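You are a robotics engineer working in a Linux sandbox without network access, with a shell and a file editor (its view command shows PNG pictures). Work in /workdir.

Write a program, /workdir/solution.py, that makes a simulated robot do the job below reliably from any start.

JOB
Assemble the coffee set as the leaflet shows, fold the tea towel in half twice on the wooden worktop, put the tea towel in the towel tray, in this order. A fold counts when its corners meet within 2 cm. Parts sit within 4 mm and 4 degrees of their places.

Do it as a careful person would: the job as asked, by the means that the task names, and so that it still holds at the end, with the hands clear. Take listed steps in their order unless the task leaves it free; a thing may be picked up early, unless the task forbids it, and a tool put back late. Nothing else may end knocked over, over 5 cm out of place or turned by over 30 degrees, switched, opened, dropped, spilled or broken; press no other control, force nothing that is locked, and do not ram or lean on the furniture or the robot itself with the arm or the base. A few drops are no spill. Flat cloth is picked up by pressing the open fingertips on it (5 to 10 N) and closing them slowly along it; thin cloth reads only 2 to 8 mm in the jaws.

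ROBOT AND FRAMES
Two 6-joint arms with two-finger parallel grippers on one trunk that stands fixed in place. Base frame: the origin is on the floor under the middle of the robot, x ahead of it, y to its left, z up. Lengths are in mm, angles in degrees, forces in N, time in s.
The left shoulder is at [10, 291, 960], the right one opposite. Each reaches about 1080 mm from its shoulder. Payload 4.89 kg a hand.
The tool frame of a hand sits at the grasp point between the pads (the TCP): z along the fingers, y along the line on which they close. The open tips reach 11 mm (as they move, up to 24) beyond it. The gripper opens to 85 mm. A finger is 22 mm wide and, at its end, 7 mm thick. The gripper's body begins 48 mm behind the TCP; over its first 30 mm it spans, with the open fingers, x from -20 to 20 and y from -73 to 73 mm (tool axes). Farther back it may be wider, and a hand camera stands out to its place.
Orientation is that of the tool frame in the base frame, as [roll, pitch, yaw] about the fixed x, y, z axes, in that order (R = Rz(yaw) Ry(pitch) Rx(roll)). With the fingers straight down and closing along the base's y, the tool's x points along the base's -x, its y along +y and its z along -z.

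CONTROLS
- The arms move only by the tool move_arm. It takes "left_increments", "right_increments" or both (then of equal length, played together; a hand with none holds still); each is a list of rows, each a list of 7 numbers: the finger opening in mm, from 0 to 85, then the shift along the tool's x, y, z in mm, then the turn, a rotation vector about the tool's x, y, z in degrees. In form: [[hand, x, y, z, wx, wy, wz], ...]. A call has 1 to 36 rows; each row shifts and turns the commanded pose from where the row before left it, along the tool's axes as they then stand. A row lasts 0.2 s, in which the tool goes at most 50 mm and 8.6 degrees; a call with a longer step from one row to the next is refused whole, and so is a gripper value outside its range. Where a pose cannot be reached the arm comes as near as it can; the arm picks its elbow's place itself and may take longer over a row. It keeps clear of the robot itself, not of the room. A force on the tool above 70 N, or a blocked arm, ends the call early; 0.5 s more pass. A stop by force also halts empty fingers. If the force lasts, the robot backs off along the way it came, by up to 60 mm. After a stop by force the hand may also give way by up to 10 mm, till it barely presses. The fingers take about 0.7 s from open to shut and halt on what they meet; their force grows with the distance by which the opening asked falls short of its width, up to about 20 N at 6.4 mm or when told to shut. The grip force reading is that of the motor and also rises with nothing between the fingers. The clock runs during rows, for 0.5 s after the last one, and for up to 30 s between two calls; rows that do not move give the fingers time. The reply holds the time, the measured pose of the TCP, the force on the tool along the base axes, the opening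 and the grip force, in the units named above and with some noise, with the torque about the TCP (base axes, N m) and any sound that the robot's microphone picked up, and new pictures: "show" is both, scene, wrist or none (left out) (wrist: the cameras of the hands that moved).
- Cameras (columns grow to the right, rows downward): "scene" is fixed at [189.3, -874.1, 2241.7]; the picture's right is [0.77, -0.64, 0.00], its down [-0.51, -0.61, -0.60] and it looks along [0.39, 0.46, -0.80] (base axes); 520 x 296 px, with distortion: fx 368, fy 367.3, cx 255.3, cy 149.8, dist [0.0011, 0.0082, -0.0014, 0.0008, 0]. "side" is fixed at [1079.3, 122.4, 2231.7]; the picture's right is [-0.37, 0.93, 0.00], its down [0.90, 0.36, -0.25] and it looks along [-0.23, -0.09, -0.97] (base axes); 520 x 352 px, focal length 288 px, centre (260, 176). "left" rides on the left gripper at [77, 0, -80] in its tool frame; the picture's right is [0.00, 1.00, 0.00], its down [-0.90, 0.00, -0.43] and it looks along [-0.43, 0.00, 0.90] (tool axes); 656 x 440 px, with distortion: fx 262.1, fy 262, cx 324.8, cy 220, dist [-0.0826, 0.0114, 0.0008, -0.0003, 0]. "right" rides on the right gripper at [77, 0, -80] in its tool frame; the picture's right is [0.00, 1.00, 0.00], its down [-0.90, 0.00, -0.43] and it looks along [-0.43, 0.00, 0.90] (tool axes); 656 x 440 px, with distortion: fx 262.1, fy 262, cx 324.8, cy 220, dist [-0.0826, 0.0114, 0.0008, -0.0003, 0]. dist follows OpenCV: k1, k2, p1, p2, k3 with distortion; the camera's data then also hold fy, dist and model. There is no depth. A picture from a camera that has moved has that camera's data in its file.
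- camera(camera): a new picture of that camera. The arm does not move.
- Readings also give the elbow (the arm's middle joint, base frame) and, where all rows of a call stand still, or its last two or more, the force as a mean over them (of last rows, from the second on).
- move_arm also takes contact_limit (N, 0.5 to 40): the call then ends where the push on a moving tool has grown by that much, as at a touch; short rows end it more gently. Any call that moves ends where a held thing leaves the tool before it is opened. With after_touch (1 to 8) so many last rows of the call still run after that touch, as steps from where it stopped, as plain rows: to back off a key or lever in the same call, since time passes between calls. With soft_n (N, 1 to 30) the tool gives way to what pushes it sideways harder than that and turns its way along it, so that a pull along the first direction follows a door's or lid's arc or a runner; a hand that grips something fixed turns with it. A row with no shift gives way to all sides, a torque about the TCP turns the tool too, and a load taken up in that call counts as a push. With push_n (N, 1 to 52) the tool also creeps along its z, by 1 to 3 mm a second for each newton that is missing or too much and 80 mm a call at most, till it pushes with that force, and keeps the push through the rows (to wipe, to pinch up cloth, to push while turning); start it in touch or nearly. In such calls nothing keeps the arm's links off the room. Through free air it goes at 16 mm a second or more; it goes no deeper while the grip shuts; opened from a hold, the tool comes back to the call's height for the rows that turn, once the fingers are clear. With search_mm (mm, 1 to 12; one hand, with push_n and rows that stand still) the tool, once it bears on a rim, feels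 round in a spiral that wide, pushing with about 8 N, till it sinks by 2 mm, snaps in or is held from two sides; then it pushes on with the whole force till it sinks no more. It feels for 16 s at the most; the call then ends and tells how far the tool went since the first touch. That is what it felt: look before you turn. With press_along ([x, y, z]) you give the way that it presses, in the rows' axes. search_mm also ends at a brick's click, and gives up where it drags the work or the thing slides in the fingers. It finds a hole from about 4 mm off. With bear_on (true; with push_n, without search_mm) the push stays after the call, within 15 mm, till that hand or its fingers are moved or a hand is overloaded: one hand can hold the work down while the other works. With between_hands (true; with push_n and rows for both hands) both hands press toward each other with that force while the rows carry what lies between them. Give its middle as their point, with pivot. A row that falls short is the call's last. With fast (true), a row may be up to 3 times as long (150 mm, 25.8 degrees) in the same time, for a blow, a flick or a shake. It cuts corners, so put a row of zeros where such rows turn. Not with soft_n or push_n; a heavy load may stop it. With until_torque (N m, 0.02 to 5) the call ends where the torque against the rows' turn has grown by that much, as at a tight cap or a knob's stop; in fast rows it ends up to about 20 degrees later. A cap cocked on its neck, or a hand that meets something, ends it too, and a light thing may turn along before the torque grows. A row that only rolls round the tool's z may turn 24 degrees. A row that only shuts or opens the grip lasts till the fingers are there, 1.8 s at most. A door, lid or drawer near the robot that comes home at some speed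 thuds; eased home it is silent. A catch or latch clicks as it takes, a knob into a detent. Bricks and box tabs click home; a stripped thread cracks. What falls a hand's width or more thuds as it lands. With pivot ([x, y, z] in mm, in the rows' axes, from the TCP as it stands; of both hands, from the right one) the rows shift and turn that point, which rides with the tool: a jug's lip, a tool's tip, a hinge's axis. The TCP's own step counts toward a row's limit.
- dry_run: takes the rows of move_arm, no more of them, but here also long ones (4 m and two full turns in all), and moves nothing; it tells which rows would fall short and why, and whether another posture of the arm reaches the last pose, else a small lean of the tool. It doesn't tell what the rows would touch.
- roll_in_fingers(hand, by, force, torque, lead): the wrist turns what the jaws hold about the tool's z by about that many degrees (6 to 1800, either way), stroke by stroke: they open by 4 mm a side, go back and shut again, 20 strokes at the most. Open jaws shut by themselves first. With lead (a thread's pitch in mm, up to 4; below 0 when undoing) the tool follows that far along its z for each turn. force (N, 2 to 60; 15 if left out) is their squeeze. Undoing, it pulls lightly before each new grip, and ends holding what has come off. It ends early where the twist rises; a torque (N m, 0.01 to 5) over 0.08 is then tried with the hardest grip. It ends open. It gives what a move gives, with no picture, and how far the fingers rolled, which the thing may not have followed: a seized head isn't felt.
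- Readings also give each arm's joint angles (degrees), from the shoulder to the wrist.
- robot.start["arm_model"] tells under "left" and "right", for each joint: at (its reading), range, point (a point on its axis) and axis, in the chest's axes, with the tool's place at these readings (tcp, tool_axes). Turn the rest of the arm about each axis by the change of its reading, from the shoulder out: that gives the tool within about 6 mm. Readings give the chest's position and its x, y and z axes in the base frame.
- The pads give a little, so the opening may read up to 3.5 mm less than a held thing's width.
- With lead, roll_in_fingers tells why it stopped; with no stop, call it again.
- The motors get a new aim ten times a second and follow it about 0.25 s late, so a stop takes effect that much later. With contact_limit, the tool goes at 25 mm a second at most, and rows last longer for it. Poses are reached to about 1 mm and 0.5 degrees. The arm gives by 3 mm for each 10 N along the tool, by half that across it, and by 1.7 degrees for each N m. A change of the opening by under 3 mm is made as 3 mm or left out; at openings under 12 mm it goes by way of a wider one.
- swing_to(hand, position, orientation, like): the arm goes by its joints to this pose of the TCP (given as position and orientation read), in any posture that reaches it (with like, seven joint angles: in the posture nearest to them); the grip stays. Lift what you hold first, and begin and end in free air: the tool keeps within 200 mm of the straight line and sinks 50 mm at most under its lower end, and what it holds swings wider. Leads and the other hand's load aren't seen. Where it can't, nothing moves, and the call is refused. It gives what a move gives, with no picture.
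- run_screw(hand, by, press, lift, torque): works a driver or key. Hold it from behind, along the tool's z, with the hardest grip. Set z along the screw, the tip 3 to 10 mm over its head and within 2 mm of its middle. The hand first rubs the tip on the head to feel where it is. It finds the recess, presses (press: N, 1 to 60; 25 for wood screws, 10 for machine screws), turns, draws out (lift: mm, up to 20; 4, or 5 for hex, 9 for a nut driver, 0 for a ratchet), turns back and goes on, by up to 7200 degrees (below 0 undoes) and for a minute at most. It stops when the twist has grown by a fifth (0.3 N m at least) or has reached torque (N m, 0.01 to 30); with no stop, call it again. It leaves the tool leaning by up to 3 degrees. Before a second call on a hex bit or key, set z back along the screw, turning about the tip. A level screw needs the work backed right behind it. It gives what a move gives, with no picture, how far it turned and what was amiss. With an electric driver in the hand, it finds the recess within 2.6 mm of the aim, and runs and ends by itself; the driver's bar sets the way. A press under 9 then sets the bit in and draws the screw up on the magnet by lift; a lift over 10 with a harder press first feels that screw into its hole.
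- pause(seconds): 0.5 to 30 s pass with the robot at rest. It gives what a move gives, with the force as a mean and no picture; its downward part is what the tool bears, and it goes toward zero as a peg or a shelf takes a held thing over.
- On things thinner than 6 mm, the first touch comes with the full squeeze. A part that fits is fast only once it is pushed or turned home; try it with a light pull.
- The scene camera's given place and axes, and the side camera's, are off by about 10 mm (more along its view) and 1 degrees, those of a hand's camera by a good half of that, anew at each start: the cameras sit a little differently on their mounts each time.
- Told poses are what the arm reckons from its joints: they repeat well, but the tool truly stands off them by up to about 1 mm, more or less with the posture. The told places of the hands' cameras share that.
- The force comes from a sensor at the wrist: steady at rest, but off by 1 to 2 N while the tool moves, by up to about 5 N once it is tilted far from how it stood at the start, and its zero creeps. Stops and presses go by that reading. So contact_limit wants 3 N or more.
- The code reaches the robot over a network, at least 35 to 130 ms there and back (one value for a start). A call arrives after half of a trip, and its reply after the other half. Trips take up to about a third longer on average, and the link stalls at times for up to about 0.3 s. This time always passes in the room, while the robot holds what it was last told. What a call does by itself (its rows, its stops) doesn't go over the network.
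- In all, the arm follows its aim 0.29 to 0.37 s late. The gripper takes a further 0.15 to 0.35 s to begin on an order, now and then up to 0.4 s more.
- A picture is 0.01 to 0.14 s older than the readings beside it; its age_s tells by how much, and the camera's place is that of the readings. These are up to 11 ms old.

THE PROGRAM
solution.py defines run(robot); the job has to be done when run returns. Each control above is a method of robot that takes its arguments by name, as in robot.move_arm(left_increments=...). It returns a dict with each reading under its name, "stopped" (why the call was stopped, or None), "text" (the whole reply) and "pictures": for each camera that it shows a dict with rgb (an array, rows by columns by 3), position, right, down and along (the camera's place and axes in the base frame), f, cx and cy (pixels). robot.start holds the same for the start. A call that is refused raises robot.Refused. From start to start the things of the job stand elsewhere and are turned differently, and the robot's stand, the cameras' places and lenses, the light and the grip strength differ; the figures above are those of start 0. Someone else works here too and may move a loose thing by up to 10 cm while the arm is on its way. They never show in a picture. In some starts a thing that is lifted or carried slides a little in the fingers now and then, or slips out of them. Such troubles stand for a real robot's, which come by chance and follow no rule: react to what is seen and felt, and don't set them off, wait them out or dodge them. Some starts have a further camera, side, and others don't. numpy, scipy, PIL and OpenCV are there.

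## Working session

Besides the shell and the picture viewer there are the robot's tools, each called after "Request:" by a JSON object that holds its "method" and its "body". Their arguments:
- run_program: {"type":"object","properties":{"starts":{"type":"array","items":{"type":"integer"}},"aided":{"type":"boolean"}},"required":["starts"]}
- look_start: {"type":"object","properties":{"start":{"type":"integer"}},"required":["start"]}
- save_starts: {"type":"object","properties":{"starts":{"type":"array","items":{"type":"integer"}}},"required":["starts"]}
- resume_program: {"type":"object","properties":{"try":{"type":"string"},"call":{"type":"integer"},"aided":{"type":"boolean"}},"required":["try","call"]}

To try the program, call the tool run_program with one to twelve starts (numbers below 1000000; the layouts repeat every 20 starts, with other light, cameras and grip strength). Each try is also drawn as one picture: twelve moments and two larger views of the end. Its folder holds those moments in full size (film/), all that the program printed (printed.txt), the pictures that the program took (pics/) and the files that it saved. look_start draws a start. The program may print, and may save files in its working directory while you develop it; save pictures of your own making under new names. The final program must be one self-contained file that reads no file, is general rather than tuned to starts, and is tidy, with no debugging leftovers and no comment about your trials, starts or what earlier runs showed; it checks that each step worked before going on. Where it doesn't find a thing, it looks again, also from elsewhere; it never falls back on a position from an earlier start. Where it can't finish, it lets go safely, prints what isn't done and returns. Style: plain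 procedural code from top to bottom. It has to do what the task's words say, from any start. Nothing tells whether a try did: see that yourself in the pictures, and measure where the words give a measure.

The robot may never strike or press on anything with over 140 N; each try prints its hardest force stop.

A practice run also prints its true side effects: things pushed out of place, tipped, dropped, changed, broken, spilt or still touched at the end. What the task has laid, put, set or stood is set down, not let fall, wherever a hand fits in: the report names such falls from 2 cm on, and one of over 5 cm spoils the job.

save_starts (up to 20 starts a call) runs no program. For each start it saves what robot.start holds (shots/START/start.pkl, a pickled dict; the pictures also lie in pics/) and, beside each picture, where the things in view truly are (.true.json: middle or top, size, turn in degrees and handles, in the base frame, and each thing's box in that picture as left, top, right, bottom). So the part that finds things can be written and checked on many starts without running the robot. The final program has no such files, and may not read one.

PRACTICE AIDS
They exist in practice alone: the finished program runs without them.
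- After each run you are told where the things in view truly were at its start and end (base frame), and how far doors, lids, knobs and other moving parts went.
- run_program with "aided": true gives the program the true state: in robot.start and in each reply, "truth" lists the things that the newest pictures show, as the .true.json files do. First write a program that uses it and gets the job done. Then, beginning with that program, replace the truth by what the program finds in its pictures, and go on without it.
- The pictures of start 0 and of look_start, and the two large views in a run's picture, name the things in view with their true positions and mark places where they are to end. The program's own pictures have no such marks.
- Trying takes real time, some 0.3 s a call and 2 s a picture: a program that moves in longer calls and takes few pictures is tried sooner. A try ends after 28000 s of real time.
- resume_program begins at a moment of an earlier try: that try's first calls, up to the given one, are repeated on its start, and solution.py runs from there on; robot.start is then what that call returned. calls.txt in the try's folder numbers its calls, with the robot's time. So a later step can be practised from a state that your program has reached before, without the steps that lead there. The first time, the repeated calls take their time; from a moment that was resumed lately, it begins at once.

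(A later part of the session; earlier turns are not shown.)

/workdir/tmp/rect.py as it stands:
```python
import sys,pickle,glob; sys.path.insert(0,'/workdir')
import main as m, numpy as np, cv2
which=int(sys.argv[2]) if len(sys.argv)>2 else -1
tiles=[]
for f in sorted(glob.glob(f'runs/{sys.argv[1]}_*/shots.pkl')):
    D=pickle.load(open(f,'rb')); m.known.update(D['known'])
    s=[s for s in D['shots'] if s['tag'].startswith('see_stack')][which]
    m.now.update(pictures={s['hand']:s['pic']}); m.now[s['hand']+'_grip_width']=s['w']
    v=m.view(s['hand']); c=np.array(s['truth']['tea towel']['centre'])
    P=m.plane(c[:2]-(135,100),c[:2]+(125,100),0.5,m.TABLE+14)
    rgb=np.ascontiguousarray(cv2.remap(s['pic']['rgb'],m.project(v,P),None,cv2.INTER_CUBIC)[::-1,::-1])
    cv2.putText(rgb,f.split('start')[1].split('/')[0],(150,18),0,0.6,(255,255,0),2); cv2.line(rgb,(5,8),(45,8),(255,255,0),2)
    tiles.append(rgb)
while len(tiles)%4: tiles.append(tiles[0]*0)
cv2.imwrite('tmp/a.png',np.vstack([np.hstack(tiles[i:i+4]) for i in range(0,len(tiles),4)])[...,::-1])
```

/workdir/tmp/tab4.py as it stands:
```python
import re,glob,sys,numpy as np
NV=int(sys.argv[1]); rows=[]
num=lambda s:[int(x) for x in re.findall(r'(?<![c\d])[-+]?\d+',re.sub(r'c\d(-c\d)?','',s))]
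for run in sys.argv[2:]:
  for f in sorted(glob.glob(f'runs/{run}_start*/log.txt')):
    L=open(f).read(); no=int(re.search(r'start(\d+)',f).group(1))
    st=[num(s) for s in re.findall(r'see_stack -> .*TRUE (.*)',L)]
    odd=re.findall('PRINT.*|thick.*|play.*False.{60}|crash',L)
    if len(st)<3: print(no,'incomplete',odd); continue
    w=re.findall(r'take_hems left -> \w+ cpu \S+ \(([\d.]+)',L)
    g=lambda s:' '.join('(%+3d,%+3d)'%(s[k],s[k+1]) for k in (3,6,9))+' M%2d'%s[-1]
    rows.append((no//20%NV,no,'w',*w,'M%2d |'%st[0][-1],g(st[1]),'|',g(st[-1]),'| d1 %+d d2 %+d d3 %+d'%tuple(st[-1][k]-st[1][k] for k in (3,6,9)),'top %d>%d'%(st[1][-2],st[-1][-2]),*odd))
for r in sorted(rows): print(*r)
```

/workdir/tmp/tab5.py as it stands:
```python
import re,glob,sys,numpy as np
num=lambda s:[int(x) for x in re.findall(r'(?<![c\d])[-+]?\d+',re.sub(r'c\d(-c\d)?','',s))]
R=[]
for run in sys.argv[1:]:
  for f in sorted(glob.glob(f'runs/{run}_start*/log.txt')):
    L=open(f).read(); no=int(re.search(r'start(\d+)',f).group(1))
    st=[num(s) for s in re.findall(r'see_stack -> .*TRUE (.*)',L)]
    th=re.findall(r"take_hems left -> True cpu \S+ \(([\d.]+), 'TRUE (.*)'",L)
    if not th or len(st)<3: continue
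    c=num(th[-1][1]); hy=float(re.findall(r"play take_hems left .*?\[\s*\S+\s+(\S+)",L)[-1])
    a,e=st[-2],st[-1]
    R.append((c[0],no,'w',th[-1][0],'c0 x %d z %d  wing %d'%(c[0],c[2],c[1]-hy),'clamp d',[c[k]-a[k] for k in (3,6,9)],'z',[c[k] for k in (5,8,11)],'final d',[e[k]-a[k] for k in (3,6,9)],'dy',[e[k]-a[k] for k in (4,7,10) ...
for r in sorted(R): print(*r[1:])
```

Request:
{"method": "run_program", "body": {"starts": [2000,2002,2006,2015,2020,2022,2026,2035,2040,2042,2046,2055], "aided": true}}

```text
start 2000: the program ran to its end; ended at 203 s after 60 calls; force stops 0; side effects: none; picture: runs/062_start2000/film.png
truly, at the start (base frame, mm): serving board middle [790.0, -372.0, 916.0], turned -84.0 degrees; tasting glass middle [705.0, -215.0, 945.0], turned 51.0 degrees; filter saucer middle [912.0, -424.0, 919.0], turned -157.0 degrees; filter chamber middle [664.0, -522.0, 936.0], turned 176.0 degrees; filter press middle [765.0, -549.0, 930.0], turned -149.0 degrees; filter lid middle [666.0, -414.0, 923.0], turned 2.0 degrees; milk pot middle [814.0, -162.0, 932.0], turned -63.0 degrees; tea towel middle [883.0, 91.0, 911.0], its own corners [[720.0, -110.0, 911.0], [1021.0, -120.0, 911.0], [1039.0, 283.0, 911.0], [738.0, 292.0, 911.0]], 100% lying open; wooden worktop top [890.0, -9.0, 910.0], turned -90.0 degrees; towel tray top [823.0, 460.0, 914.0], turned -91.0 degrees
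truly, at the end (base frame, mm): serving board middle [790.0, -372.0, 916.0], turned -84.0 degrees; tasting glass middle [705.0, -215.0, 945.0], turned 51.0 degrees; filter saucer middle [912.0, -424.0, 919.0], turned -157.0 degrees; filter chamber middle [664.0, -522.0, 936.0], turned 176.0 degrees; filter press middle [765.0, -549.0, 930.0], turned -149.0 degrees; filter lid middle [666.0, -414.0, 923.0], turned 2.0 degrees; milk pot middle [814.0, -162.0, 932.0], turned -63.0 degrees; tea towel middle [816.0, 461.0, 919.0], its own corners [[710.0, 529.0, 915.0], [717.0, 527.0, 926.0], [719.0, 531.0, 927.0], [726.0, 530.0, 932.0]], 26% lying open; wooden worktop top [890.0, -9.0, 910.0], turned -90.0 degrees; towel tray top [823.0, 460.0, 914.0], turned -91.0 degrees
truly, parts that move: top sink unit drawer slides from 0 (shut) to 475 (open) mm: 0 at the start, 0 to 0 on the way, 0 at the end; second sink unit drawer slides from 0 (shut) to 475 (open) mm: 0 at the start, 0 to 0 on the way, 0 at the end; third sink unit drawer slides from 0 (shut) to 475 (open) mm: 0 at the start, 0 to 0 on the way, 0 at the end; tap lever turns from 0 (shut) to 40 (open) degrees: 0 at the start, 0 to 0 on the way, 0 at the end; tap spout turns from 0 (shut) to 60 (open) degrees: 0 at the start, 0 to 0 on the way, 0 at the end

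start 2002: the program ran to its end; ended at 199 s after 60 calls; force stops 0; side effects: none; picture: runs/062_start2002/film.png
truly, at the start (base frame, mm): serving board middle [737.0, -395.0, 916.0], turned -85.0 degrees; tasting glass middle [905.0, -456.0, 945.0], turned 89.0 degrees; filter saucer middle [837.0, -570.0, 919.0], turned -160.0 degrees; filter chamber middle [891.0, -311.0, 936.0], turned -90.0 degrees; filter press middle [638.0, -535.0, 930.0], turned -180.0 degrees; filter lid middle [624.0, -246.0, 923.0], turned 11.0 degrees; milk pot middle [862.0, -215.0, 932.0], turned -155.0 degrees; tea towel middle [817.0, 44.0, 911.0], its own corners [[659.0, -161.0, 911.0], [961.0, -163.0, 911.0], [968.0, 240.0, 911.0], [667.0, 241.0, 911.0]], 100% lying open; wooden worktop top [890.0, -59.0, 910.0], turned -90.0 degrees; towel tray top [803.0, 401.0, 914.0], turned -89.0 degrees
truly, at the end (base frame, mm): serving board middle [737.0, -395.0, 916.0], turned -85.0 degrees; tasting glass middle [905.0, -456.0, 945.0], turned 89.0 degrees; filter saucer middle [837.0, -570.0, 919.0], turned -160.0 degrees; filter chamber middle [891.0, -311.0, 936.0], turned -90.0 degrees; filter press middle [638.0, -535.0, 930.0], turned -180.0 degrees; filter lid middle [624.0, -246.0, 923.0], turned 11.0 degrees; milk pot middle [862.0, -215.0, 932.0], turned -155.0 degrees; tea towel middle [798.0, 404.0, 920.0], its own corners [[699.0, 470.0, 915.0], [702.0, 466.0, 924.0], [702.0, 474.0, 922.0], [710.0, 477.0, 930.0]], 26% lying open; wooden worktop top [890.0, -59.0, 910.0], turned -90.0 degrees; towel tray top [803.0, 401.0, 914.0], turned -89.0 degrees; towel tray middle [803.0, 401.0, 925.0], turned -89.0 degrees
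truly, parts that move: top sink unit drawer slides from 0 (shut) to 475 (open) mm: 0 at the start, 0 to 0 on the way, 0 at the end; tap spout turns from 0 (shut) to 60 (open) degrees: 0 at the start, 0 to 0 on the way, 0 at the end; second sink unit drawer slides from 0 (shut) to 475 (open) mm: 0 at the start, 0 to 0 on the way, 0 at the end; third sink unit drawer slides from 0 (shut) to 475 (open) mm: 0 at the start, 0 to 0 on the way, 0 at the end

start 2006: the program ran to its end; ended at 202 s after 63 calls; force stops 0; side effects: none; picture: runs/062_start2006/film.png
truly, at the start (base frame, mm): serving board middle [795.0, -364.0, 916.0], turned -99.0 degrees; tasting glass middle [906.0, -289.0, 945.0], turned -164.0 degrees; filter saucer middle [816.0, -512.0, 919.0], turned 9.0 degrees; filter chamber middle [808.0, -159.0, 936.0], turned 131.0 degrees; filter press middle [692.0, -501.0, 931.0], turned 27.0 degrees; filter lid middle [898.0, -374.0, 923.0], turned -174.0 degrees; milk pot middle [658.0, -427.0, 932.0], turned -5.0 degrees; tea towel middle [870.0, 101.0, 911.0], its own corners [[712.0, -104.0, 911.0], [1013.0, -107.0, 911.0], [1022.0, 296.0, 911.0], [721.0, 298.0, 911.0]], 100% lying open; wooden worktop top [890.0, -9.0, 910.0], turned -90.0 degrees; towel tray top [762.0, 459.0, 914.0], turned -91.0 degrees
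truly, at the end (base frame, mm): serving board middle [795.0, -364.0, 916.0], turned -99.0 degrees; tasting glass middle [906.0, -289.0, 945.0], turned -164.0 degrees; filter saucer middle [816.0, -512.0, 919.0], turned 9.0 degrees; filter chamber middle [808.0, -159.0, 936.0], turned 131.0 degrees; filter press middle [692.0, -501.0, 931.0], turned 27.0 degrees; filter lid middle [898.0, -374.0, 923.0], turned -174.0 degrees; milk pot middle [658.0, -427.0, 932.0], turned -5.0 degrees; tea towel middle [755.0, 465.0, 919.0], its own corners [[645.0, 530.0, 915.0], [649.0, 525.0, 926.0], [655.0, 531.0, 927.0], [663.0, 527.0, 930.0]], 26% lying open; wooden worktop top [890.0, -9.0, 910.0], turned -90.0 degrees; towel tray top [762.0, 459.0, 914.0], turned -91.0 degrees; towel tray middle [762.0, 459.0, 925.0], turned -91.0 degrees
truly, parts that move: top sink unit drawer slides from 0 (shut) to 475 (open) mm: 0 at the start, 0 to 0 on the way, 0 at the end; second sink unit drawer slides from 0 (shut) to 475 (open) mm: 0 at the start, 0 to 0 on the way, 0 at the end; third sink unit drawer slides from 0 (shut) to 475 (open) mm: 0 at the start, 0 to 0 on the way, 0 at the end

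start 2015: the program ran to its end; ended at 206 s after 62 calls; force stops 0; side effects: none; picture: runs/062_start2015/film.png
truly, at the start (base frame, mm): serving board middle [884.0, -240.0, 916.0], turned 105.0 degrees; tasting glass middle [661.0, -336.0, 945.0], turned 40.0 degrees; filter saucer middle [879.0, -547.0, 919.0], turned -64.0 degrees; filter chamber middle [902.0, -427.0, 936.0], turned -100.0 degrees; filter press middle [779.0, -416.0, 930.0], turned -161.0 degrees; filter lid middle [757.0, -214.0, 923.0], turned 54.0 degrees; milk pot middle [671.0, -425.0, 932.0], turned 17.0 degrees; tea towel middle [870.0, 101.0, 911.0], its own corners [[712.0, -104.0, 911.0], [1013.0, -107.0, 911.0], [1022.0, 296.0, 911.0], [721.0, 298.0, 911.0]], 100% lying open; wooden worktop top [890.0, -9.0, 910.0], turned -90.0 degrees; towel tray top [777.0, 450.0, 914.0], turned -93.0 degrees
truly, at the end (base frame, mm): serving board middle [884.0, -240.0, 916.0], turned 105.0 degrees; tasting glass middle [661.0, -336.0, 945.0], turned 40.0 degrees; filter saucer middle [879.0, -547.0, 919.0], turned -64.0 degrees; filter chamber middle [902.0, -427.0, 936.0], turned -100.0 degrees; filter press middle [779.0, -416.0, 930.0], turned -161.0 degrees; filter lid middle [757.0, -214.0, 923.0], turned 54.0 degrees; milk pot middle [671.0, -425.0, 932.0], turned 17.0 degrees; tea towel middle [773.0, 453.0, 919.0], its own corners [[668.0, 524.0, 915.0], [673.0, 522.0, 925.0], [677.0, 525.0, 927.0], [685.0, 522.0, 930.0]], 26% lying open; wooden worktop top [890.0, -9.0, 910.0], turned -90.0 degrees; towel tray top [777.0, 450.0, 914.0], turned -93.0 degrees; towel tray middle [777.0, 450.0, 925.0], turned -93.0 degrees
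truly, parts that move: top sink unit drawer slides from 0 (shut) to 475 (open) mm: 0 at the start, 0 to 0 on the way, 0 at the end; second sink unit drawer slides from 0 (shut) to 475 (open) mm: 0 at the start, 0 to 0 on the way, 0 at the end; third sink unit drawer slides from 0 (shut) to 475 (open) mm: 0 at the start, 0 to 0 on the way, 0 at the end

start 2020: the program ran to its end; ended at 206 s after 63 calls; force stops 0; side effects: none; picture: runs/062_start2020/film.png
truly, at the start (base frame, mm): serving board middle [790.0, -372.0, 916.0], turned -84.0 degrees; tasting glass middle [705.0, -215.0, 945.0], turned 51.0 degrees; filter saucer middle [912.0, -424.0, 919.0], turned -157.0 degrees; filter chamber middle [664.0, -522.0, 936.0], turned 176.0 degrees; filter press middle [765.0, -549.0, 930.0], turned -149.0 degrees; filter lid middle [666.0, -414.0, 923.0], turned 2.0 degrees; milk pot middle [814.0, -162.0, 932.0], turned -63.0 degrees; tea towel middle [883.0, 91.0, 911.0], its own corners [[720.0, -110.0, 911.0], [1021.0, -120.0, 911.0], [1039.0, 283.0, 911.0], [738.0, 292.0, 911.0]], 100% lying open; wooden worktop top [890.0, -9.0, 910.0], turned -90.0 degrees; towel tray top [823.0, 460.0, 914.0], turned -91.0 degrees
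truly, at the end (base frame, mm): serving board middle [790.0, -372.0, 916.0], turned -84.0 degrees; tasting glass middle [705.0, -215.0, 945.0], turned 51.0 degrees; filter saucer middle [912.0, -424.0, 919.0], turned -157.0 degrees; filter chamber middle [664.0, -522.0, 936.0], turned 176.0 degrees; filter press middle [765.0, -549.0, 930.0], turned -149.0 degrees; filter lid middle [666.0, -414.0, 923.0], turned 2.0 degrees; milk pot middle [814.0, -162.0, 932.0], turned -63.0 degrees; tea towel middle [822.0, 457.0, 920.0], its own corners [[730.0, 530.0, 915.0], [736.0, 526.0, 925.0], [723.0, 533.0, 924.0], [730.0, 529.0, 931.0]], 27% lying open; wooden worktop top [890.0, -9.0, 910.0], turned -90.0 degrees; towel tray top [823.0, 460.0, 914.0], turned -91.0 degrees
truly, parts that move: top sink unit drawer slides from 0 (shut) to 475 (open) mm: 0 at the start, 0 to 0 on the way, 0 at the end; second sink unit drawer slides from 0 (shut) to 475 (open) mm: 0 at the start, 0 to 0 on the way, 0 at the end; third sink unit drawer slides from 0 (shut) to 475 (open) mm: 0 at the start, 0 to 0 on the way, 0 at the end; tap lever turns from 0 (shut) to 40 (open) degrees: 0 at the start, 0 to 0 on the way, 0 at the end; tap spout turns from 0 (shut) to 60 (open) degrees: 0 at the start, 0 to 0 on the way, 0 at the end

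start 2022: the program ran to its end; ended at 196 s after 60 calls; force stops 0; side effects: none; picture: runs/062_start2022/film.png
truly, at the start (base frame, mm): serving board middle [737.0, -395.0, 916.0], turned -85.0 degrees; tasting glass middle [905.0, -456.0, 945.0], turned 89.0 degrees; filter saucer middle [837.0, -570.0, 919.0], turned -160.0 degrees; filter chamber middle [891.0, -311.0, 936.0], turned -90.0 degrees; filter press middle [638.0, -535.0, 930.0], turned -180.0 degrees; filter lid middle [624.0, -246.0, 923.0], turned 11.0 degrees; milk pot middle [862.0, -215.0, 932.0], turned -155.0 degrees; tea towel middle [817.0, 44.0, 911.0], its own corners [[659.0, -161.0, 911.0], [961.0, -163.0, 911.0], [968.0, 240.0, 911.0], [667.0, 241.0, 911.0]], 100% lying open; wooden worktop top [890.0, -59.0, 910.0], turned -90.0 degrees; towel tray top [803.0, 401.0, 914.0], turned -89.0 degrees
truly, at the end (base frame, mm): serving board middle [737.0, -395.0, 916.0], turned -85.0 degrees; tasting glass middle [905.0, -456.0, 945.0], turned 89.0 degrees; filter saucer middle [837.0, -570.0, 919.0], turned -160.0 degrees; filter chamber middle [891.0, -311.0, 936.0], turned -90.0 degrees; filter press middle [638.0, -535.0, 930.0], turned -180.0 degrees; filter lid middle [624.0, -246.0, 923.0], turned 11.0 degrees; milk pot middle [862.0, -215.0, 932.0], turned -155.0 degrees; tea towel middle [793.0, 416.0, 921.0], its own corners [[678.0, 467.0, 915.0], [684.0, 465.0, 924.0], [690.0, 469.0, 925.0], [699.0, 471.0, 929.0]], 25% lying open; wooden worktop top [890.0, -59.0, 910.0], turned -90.0 degrees; towel tray top [803.0, 401.0, 914.0], turned -89.0 degrees; towel tray middle [803.0, 401.0, 925.0], turned -89.0 degrees
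truly, parts that move: top sink unit drawer slides from 0 (shut) to 475 (open) mm: 0 at the start, 0 to 0 on the way, 0 at the end; tap spout turns from 0 (shut) to 60 (open) degrees: 0 at the start, 0 to 0 on the way, 0 at the end; second sink unit drawer slides from 0 (shut) to 475 (open) mm: 0 at the start, 0 to 0 on the way, 0 at the end; third sink unit drawer slides from 0 (shut) to 475 (open) mm: 0 at the start, 0 to 0 on the way, 0 at the end; tap lever turns from 0 (shut) to 40 (open) degrees: 0 at the start, 0 to 0 on the way, 0 at the end

start 2026: the program ran to its end; ended at 198 s after 60 calls; force stops 0; side effects: none; picture: runs/062_start2026/film.png
truly, at the start (base frame, mm): serving board middle [795.0, -364.0, 916.0], turned -99.0 degrees; tasting glass middle [906.0, -289.0, 945.0], turned -164.0 degrees; filter saucer middle [816.0, -512.0, 919.0], turned 9.0 degrees; filter chamber middle [808.0, -159.0, 936.0], turned 131.0 degrees; filter press middle [692.0, -501.0, 931.0], turned 27.0 degrees; filter lid middle [898.0, -374.0, 923.0], turned -174.0 degrees; milk pot middle [658.0, -427.0, 932.0], turned -5.0 degrees; tea towel middle [870.0, 101.0, 911.0], its own corners [[712.0, -104.0, 911.0], [1013.0, -107.0, 911.0], [1022.0, 296.0, 911.0], [721.0, 298.0, 911.0]], 100% lying open; wooden worktop top [890.0, -9.0, 910.0], turned -90.0 degrees; towel tray top [762.0, 459.0, 914.0], turned -91.0 degrees
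truly, at the end (base frame, mm): serving board middle [795.0, -364.0, 916.0], turned -99.0 degrees; tasting glass middle [906.0, -289.0, 945.0], turned -164.0 degrees; filter saucer middle [816.0, -512.0, 919.0], turned 9.0 degrees; filter chamber middle [808.0, -159.0, 936.0], turned 131.0 degrees; filter press middle [692.0, -501.0, 931.0], turned 27.0 degrees; filter lid middle [898.0, -374.0, 923.0], turned -174.0 degrees; milk pot middle [658.0, -427.0, 932.0], turned -5.0 degrees; tea towel middle [762.0, 460.0, 919.0], its own corners [[664.0, 534.0, 915.0], [670.0, 529.0, 925.0], [661.0, 534.0, 925.0], [671.0, 535.0, 931.0]], 26% lying open; wooden worktop top [890.0, -9.0, 910.0], turned -90.0 degrees; towel tray top [762.0, 459.0, 914.0], turned -91.0 degrees; towel tray middle [762.0, 459.0, 925.0], turned -91.0 degrees
truly, parts that move: top sink unit drawer slides from 0 (shut) to 475 (open) mm: 0 at the start, 0 to 0 on the way, 0 at the end; second sink unit drawer slides from 0 (shut) to 475 (open) mm: 0 at the start, 0 to 0 on the way, 0 at the end; third sink unit drawer slides from 0 (shut) to 475 (open) mm: 0 at the start, 0 to 0 on the way, 0 at the end

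start 2035: the program ran to its end; ended at 202 s after 60 calls; force stops 0; side effects: none; picture: runs/062_start2035/film.png
truly, at the start (base frame, mm): serving board middle [884.0, -240.0, 916.0], turned 105.0 degrees; tasting glass middle [661.0, -336.0, 945.0], turned 40.0 degrees; filter saucer middle [879.0, -547.0, 919.0], turned -64.0 degrees; filter chamber middle [902.0, -427.0, 936.0], turned -100.0 degrees; filter press middle [779.0, -416.0, 930.0], turned -161.0 degrees; filter lid middle [757.0, -214.0, 923.0], turned 54.0 degrees; milk pot middle [671.0, -425.0, 932.0], turned 17.0 degrees; tea towel middle [870.0, 101.0, 911.0], its own corners [[712.0, -104.0, 911.0], [1013.0, -107.0, 911.0], [1022.0, 296.0, 911.0], [721.0, 298.0, 911.0]], 100% lying open; wooden worktop top [890.0, -9.0, 910.0], turned -90.0 degrees; towel tray top [777.0, 450.0, 914.0], turned -93.0 degrees
truly, at the end (base frame, mm): serving board middle [884.0, -240.0, 916.0], turned 105.0 degrees; tasting glass middle [661.0, -336.0, 945.0], turned 40.0 degrees; filter saucer middle [879.0, -547.0, 919.0], turned -64.0 degrees; filter chamber middle [902.0, -427.0, 936.0], turned -100.0 degrees; filter press middle [779.0, -416.0, 930.0], turned -161.0 degrees; filter lid middle [757.0, -214.0, 923.0], turned 54.0 degrees; milk pot middle [671.0, -425.0, 932.0], turned 17.0 degrees; tea towel middle [774.0, 453.0, 919.0], its own corners [[673.0, 524.0, 915.0], [680.0, 522.0, 925.0], [675.0, 525.0, 927.0], [682.0, 521.0, 930.0]], 26% lying open; wooden worktop top [890.0, -9.0, 910.0], turned -90.0 degrees; towel tray top [777.0, 450.0, 914.0], turned -93.0 degrees; towel tray middle [777.0, 450.0, 925.0], turned -93.0 degrees
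truly, parts that move: top sink unit drawer slides from 0 (shut) to 475 (open) mm: 0 at the start, 0 to 0 on the way, 0 at the end; second sink unit drawer slides from 0 (shut) to 475 (open) mm: 0 at the start, 0 to 0 on the way, 0 at the end; third sink unit drawer slides from 0 (shut) to 475 (open) mm: 0 at the start, 0 to 0 on the way, 0 at the end

start 2040: the program ran to its end; ended at 195 s after 60 calls; force stops 0; side effects: none; picture: runs/062_start2040/film.png
truly, at the start (base frame, mm): serving board middle [790.0, -372.0, 916.0], turned -84.0 degrees; tasting glass middle [705.0, -215.0, 945.0], turned 51.0 degrees; filter saucer middle [912.0, -424.0, 919.0], turned -157.0 degrees; filter chamber middle [664.0, -522.0, 936.0], turned 176.0 degrees; filter press middle [765.0, -549.0, 930.0], turned -149.0 degrees; filter lid middle [666.0, -414.0, 923.0], turned 2.0 degrees; milk pot middle [814.0, -162.0, 932.0], turned -63.0 degrees; tea towel middle [883.0, 91.0, 911.0], its own corners [[720.0, -110.0, 911.0], [1021.0, -120.0, 911.0], [1039.0, 283.0, 911.0], [738.0, 292.0, 911.0]], 100% lying open; wooden worktop top [890.0, -9.0, 910.0], turned -90.0 degrees; towel tray top [823.0, 460.0, 914.0], turned -91.0 degrees
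truly, at the end (base frame, mm): serving board middle [790.0, -372.0, 916.0], turned -84.0 degrees; tasting glass middle [705.0, -215.0, 945.0], turned 51.0 degrees; filter saucer middle [912.0, -424.0, 919.0], turned -157.0 degrees; filter chamber middle [664.0, -522.0, 936.0], turned 176.0 degrees; filter press middle [765.0, -549.0, 930.0], turned -149.0 degrees; filter lid middle [666.0, -414.0, 923.0], turned 2.0 degrees; milk pot middle [814.0, -162.0, 932.0], turned -63.0 degrees; tea towel middle [813.0, 461.0, 918.0], its own corners [[706.0, 531.0, 915.0], [710.0, 528.0, 926.0], [715.0, 529.0, 927.0], [723.0, 531.0, 931.0]], 26% lying open; wooden worktop top [890.0, -9.0, 910.0], turned -90.0 degrees; towel tray top [823.0, 460.0, 914.0], turned -91.0 degrees
truly, parts that move: top sink unit drawer slides from 0 (shut) to 475 (open) mm: 0 at the start, 0 to 0 on the way, 0 at the end; third sink unit drawer slides from 0 (shut) to 475 (open) mm: 0 at the start, 0 to 0 on the way, 0 at the end; second sink unit drawer slides from 0 (shut) to 475 (open) mm: 0 at the start, 0 to 0 on the way, 0 at the end; tap spout turns from 0 (shut) to 60 (open) degrees: 0 at the start, 0 to 0 on the way, 0 at the end; tap lever turns from 0 (shut) to 40 (open) degrees: 0 at the start, 0 to 0 on the way, 0 at the end

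start 2042: the program ran to its end; ended at 199 s after 60 calls; force stops 0; side effects: none; picture: runs/062_start2042/film.png
truly, at the start (base frame, mm): serving board middle [737.0, -395.0, 916.0], turned -85.0 degrees; tasting glass middle [905.0, -456.0, 945.0], turned 89.0 degrees; filter saucer middle [837.0, -570.0, 919.0], turned -160.0 degrees; filter chamber middle [891.0, -311.0, 936.0], turned -90.0 degrees; filter press middle [638.0, -535.0, 930.0], turned -180.0 degrees; filter lid middle [624.0, -246.0, 923.0], turned 11.0 degrees; milk pot middle [862.0, -215.0, 932.0], turned -155.0 degrees; tea towel middle [817.0, 44.0, 911.0], its own corners [[659.0, -161.0, 911.0], [961.0, -163.0, 911.0], [968.0, 240.0, 911.0], [667.0, 241.0, 911.0]], 100% lying open; wooden worktop top [890.0, -59.0, 910.0], turned -90.0 degrees; towel tray top [803.0, 401.0, 914.0], turned -89.0 degrees
truly, at the end (base frame, mm): serving board middle [737.0, -395.0, 916.0], turned -85.0 degrees; tasting glass middle [905.0, -456.0, 945.0], turned 89.0 degrees; filter saucer middle [837.0, -570.0, 919.0], turned -160.0 degrees; filter chamber middle [891.0, -311.0, 936.0], turned -90.0 degrees; filter press middle [638.0, -535.0, 930.0], turned -180.0 degrees; filter lid middle [624.0, -246.0, 923.0], turned 11.0 degrees; milk pot middle [862.0, -215.0, 932.0], turned -155.0 degrees; tea towel middle [801.0, 400.0, 919.0], its own corners [[697.0, 462.0, 915.0], [706.0, 463.0, 925.0], [697.0, 470.0, 924.0], [706.0, 470.0, 933.0]], 27% lying open; wooden worktop top [890.0, -59.0, 910.0], turned -90.0 degrees; towel tray top [803.0, 401.0, 914.0], turned -89.0 degrees; towel tray middle [803.0, 401.0, 925.0], turned -89.0 degrees
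truly, parts that move: tap spout turns from 0 (shut) to 60 (open) degrees: 0 at the start, 0 to 0 on the way, 0 at the end; second sink unit drawer slides from 0 (shut) to 475 (open) mm: 0 at the start, 0 to 0 on the way, 0 at the end; top sink unit drawer slides from 0 (shut) to 475 (open) mm: 0 at the start, 0 to 0 on the way, 0 at the end; third sink unit drawer slides from 0 (shut) to 475 (open) mm: 0 at the start, 0 to 0 on the way, 0 at the end

start 2046: the program ran to its end; ended at 196 s after 60 calls; force stops 0; side effects: none; picture: runs/062_start2046/film.png
truly, at the start (base frame, mm): serving board middle [795.0, -364.0, 916.0], turned -99.0 degrees; tasting glass middle [906.0, -289.0, 945.0], turned -164.0 degrees; filter saucer middle [816.0, -512.0, 919.0], turned 9.0 degrees; filter chamber middle [808.0, -159.0, 936.0], turned 131.0 degrees; filter press middle [692.0, -501.0, 931.0], turned 27.0 degrees; filter lid middle [898.0, -374.0, 923.0], turned -174.0 degrees; milk pot middle [658.0, -427.0, 932.0], turned -5.0 degrees; tea towel middle [870.0, 101.0, 911.0], its own corners [[712.0, -104.0, 911.0], [1013.0, -107.0, 911.0], [1022.0, 296.0, 911.0], [721.0, 298.0, 911.0]], 100% lying open; wooden worktop top [890.0, -9.0, 910.0], turned -90.0 degrees; towel tray top [762.0, 459.0, 914.0], turned -91.0 degrees
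truly, at the end (base frame, mm): serving board middle [795.0, -364.0, 916.0], turned -99.0 degrees; tasting glass middle [906.0, -289.0, 945.0], turned -164.0 degrees; filter saucer middle [816.0, -512.0, 919.0], turned 9.0 degrees; filter chamber middle [808.0, -159.0, 936.0], turned 131.0 degrees; filter press middle [692.0, -501.0, 931.0], turned 27.0 degrees; filter lid middle [898.0, -374.0, 923.0], turned -174.0 degrees; milk pot middle [658.0, -427.0, 932.0], turned -5.0 degrees; tea towel middle [753.0, 459.0, 919.0], its own corners [[652.0, 530.0, 915.0], [657.0, 525.0, 927.0], [656.0, 531.0, 927.0], [664.0, 531.0, 933.0]], 26% lying open; wooden worktop top [890.0, -9.0, 910.0], turned -90.0 degrees; towel tray top [762.0, 459.0, 914.0], turned -91.0 degrees; towel tray middle [762.0, 459.0, 925.0], turned -91.0 degrees
truly, parts that move: top sink unit drawer slides from 0 (shut) to 475 (open) mm: 0 at the start, 0 to 0 on the way, 0 at the end; second sink unit drawer slides from 0 (shut) to 475 (open) mm: 0 at the start, 0 to 0 on the way, 0 at the end; third sink unit drawer slides from 0 (shut) to 475 (open) mm: 0 at the start, 0 to 0 on the way, 0 at the end

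start 2055: the program ran to its end; ended at 201 s after 60 calls; force stops 0; side effects: none; picture: runs/062_start2055/film.png
truly, at the start (base frame, mm): serving board middle [884.0, -240.0, 916.0], turned 105.0 degrees; tasting glass middle [661.0, -336.0, 945.0], turned 40.0 degrees; filter saucer middle [879.0, -547.0, 919.0], turned -64.0 degrees; filter chamber middle [902.0, -427.0, 936.0], turned -100.0 degrees; filter press middle [779.0, -416.0, 930.0], turned -161.0 degrees; filter lid middle [757.0, -214.0, 923.0], turned 54.0 degrees; milk pot middle [671.0, -425.0, 932.0], turned 17.0 degrees; tea towel middle [870.0, 101.0, 911.0], its own corners [[712.0, -104.0, 911.0], [1013.0, -107.0, 911.0], [1022.0, 296.0, 911.0], [721.0, 298.0, 911.0]], 100% lying open; wooden worktop top [890.0, -9.0, 910.0], turned -90.0 degrees; towel tray top [777.0, 450.0, 914.0], turned -93.0 degrees; towel tray middle [777.0, 450.0, 925.0], turned -93.0 degrees
truly, at the end (base frame, mm): serving board middle [884.0, -240.0, 916.0], turned 105.0 degrees; tasting glass middle [661.0, -336.0, 945.0], turned 40.0 degrees; filter saucer middle [879.0, -547.0, 919.0], turned -64.0 degrees; filter chamber middle [902.0, -427.0, 936.0], turned -100.0 degrees; filter press middle [779.0, -416.0, 930.0], turned -161.0 degrees; filter lid middle [757.0, -214.0, 923.0], turned 54.0 degrees; milk pot middle [671.0, -425.0, 932.0], turned 17.0 degrees; tea towel middle [766.0, 452.0, 919.0], its own corners [[658.0, 518.0, 915.0], [664.0, 514.0, 925.0], [673.0, 524.0, 924.0], [677.0, 521.0, 931.0]], 26% lying open; wooden worktop top [890.0, -9.0, 910.0], turned -90.0 degrees; towel tray top [777.0, 450.0, 914.0], turned -93.0 degrees; towel tray middle [777.0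, 450.0, 925.0], turned -93.0 degrees
truly, parts that move: top sink unit drawer slides from 0 (shut) to 475 (open) mm: 0 at the start, 0 to 0 on the way, 0 at the end; second sink unit drawer slides from 0 (shut) to 475 (open) mm: 0 at the start, 0 to 0 on the way, 0 at the end; third sink unit drawer slides from 0 (shut) to 475 (open) mm: 0 at the start, 0 to 0 on the way, 0 at the end
```

```bash
cd /workdir; python3 tmp/tab4.py 3 062; python3 tmp/tab5.py 062; python3 tmp/rect.py 062 -1; cp tmp/a.png tmp/b.png; python3 tmp/rect.py 062 -4
```

```text
0 2040 w 3.6 M 6 | ( +4, -4) ( +2, -2) ( +7, -3) M 8 | ( +4, -3) ( +9, -2) (+17, +0) M17 | d1 +0 d2 +7 d3 +10 top 19>23
0 2042 w 3.1 M13 | ( +3, -1) (-10, +6) ( -6, +4) M15 | ( +9, +1) ( +0, +8) ( +9, +8) M12 | d1 +6 d2 +10 d3 +15 top 21>25
0 2046 w 3.2 M11 | ( +3, -6) ( -8, -3) ( -4, -5) M11 | ( +5, -5) ( +4, +1) (+12, +1) M12 | d1 +2 d2 +12 d3 +16 top 24>23
0 2055 w 4.2 M10 | ( +3, -5) ( +5, +4) ( +7, -1) M 9 | ( +6, -4) (+15, +6) (+19, +3) M19 | d1 +3 d2 +10 d3 +12 top 22>22 thick ['left'] 4.2
1 2000 w 3.5 M 5 | ( +3, -6) ( +1, -3) ( +4, -6) M 7 | ( +7, -2) ( +9, +2) (+16, +1) M16 | d1 +4 d2 +8 d3 +12 top 22>24
1 2002 w 3.6 M14 | ( +6, -5) ( +7, +6) (+12, +7) M14 | ( +3, -4) ( +3, +4) (+11, +7) M14 | d1 -3 d2 -4 d3 -1 top 20>22
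1 2006 w 3.6 M 8 | ( +2, -7) ( +3, +0) ( +5, -7) M 9 | ( +4, -5) (+10, +1) (+18, -3) M18 | d1 +2 d2 +7 d3 +13 top 25>27
1 2015 w 3.6 M 7 | ( +3, -5) ( +4, +1) ( +7, -5) M 9 | ( +5, -2) ( +9, +1) (+17, -2) M17 | d1 +2 d2 +5 d3 +10 top 20>23
2 2020 w 3.6 M12 | ( +1, -4) (-10, +3) ( -6, -2) M13 | ( +6, -4) ( -7, +3) ( +0, -1) M15 | d1 +5 d2 +3 d3 +6 top 22>27
2 2022 w 4.0 M 6 | ( +4, -8) ( +4, -4) ( +7, -7) M10 | ( +6, -2) (+12, +2) (+21, +4) M21 | d1 +2 d2 +8 d3 +14 top 19>25
2 2026 w 3.5 M13 | ( +2, -8) (-10, -2) ( -5, -3) M13 | ( +6, -5) ( -3, +0) ( +7, +1) M10 | d1 +4 d2 +7 d3 +12 top 25>22
2 2035 w 3.6 M10 | ( +2, -5) ( -8, -1) ( -6, -7) M11 | ( +7, -2) ( +2, +1) ( +9, -3) M 9 | d1 +5 d2 +10 d3 +15 top 21>26
2006 w 3.6 c0 x -32 z -11  wing 55 clamp d [-2, -3, -2] z [1, 1, 9] final d [2, 7, 13] dy [2, 1, 4] M 9 18
2055 w 4.2 c0 x -31 z -8  wing 52 clamp d [-2, -2, -2] z [4, 5, 13] final d [3, 10, 12] dy [1, 2, 4] M 9 19
2002 w 3.6 c0 x -30 z -14  wing 48 clamp d [-5, -4, -6] z [-1, -2, 9] final d [-3, -4, -1] dy [1, -2, 0] M 14 14
2015 w 3.6 c0 x -30 z -8  wing 53 clamp d [-2, -2, -2] z [3, 4, 10] final d [2, 5, 10] dy [3, 0, 3] M 9 17
2040 w 3.6 c0 x -30 z -8  wing 56 clamp d [-2, -1, -2] z [7, 8, 13] final d [0, 7, 10] dy [1, 0, 3] M 8 17
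2000 w 3.5 c0 x -27 z -12  wing 53 clamp d [-3, -3, -3] z [6, 7, 14] final d [4, 8, 12] dy [4, 5, 7] M 7 16
2022 w 4.0 c0 x -19 z -23  wing 43 clamp d [-19, -19, -18] z [-1, 0, 11] final d [2, 8, 14] dy [6, 6, 11] M 10 21
2035 w 3.6 c0 x -19 z -3  wing 49 clamp d [0, 0, 1] z [8, 8, 13] final d [5, 10, 15] dy [3, 2, 4] M 11 9
2046 w 3.2 c0 x -19 z -2  wing 60 clamp d [-1, 0, -1] z [10, 9, 16] final d [2, 12, 16] dy [1, 4, 6] M 11 12
2026 w 3.5 c0 x -15 z -1  wing 51 clamp d [-1, 0, -1] z [10, 9, 17] final d [4, 7, 12] dy [3, 2, 4] M 13 10
2020 w 3.6 c0 x -14 z 0  wing 44 clamp d [0, 0, 0] z [11, 10, 16] final d [5, 3, 6] dy [0, 0, 1] M 13 15
2042 w 3.1 c0 x -14 z 0  wing 53 clamp d [1, 1, 1] z [10, 7, 14] final d [6, 10, 15] dy [2, 2, 4] M 15 12
```

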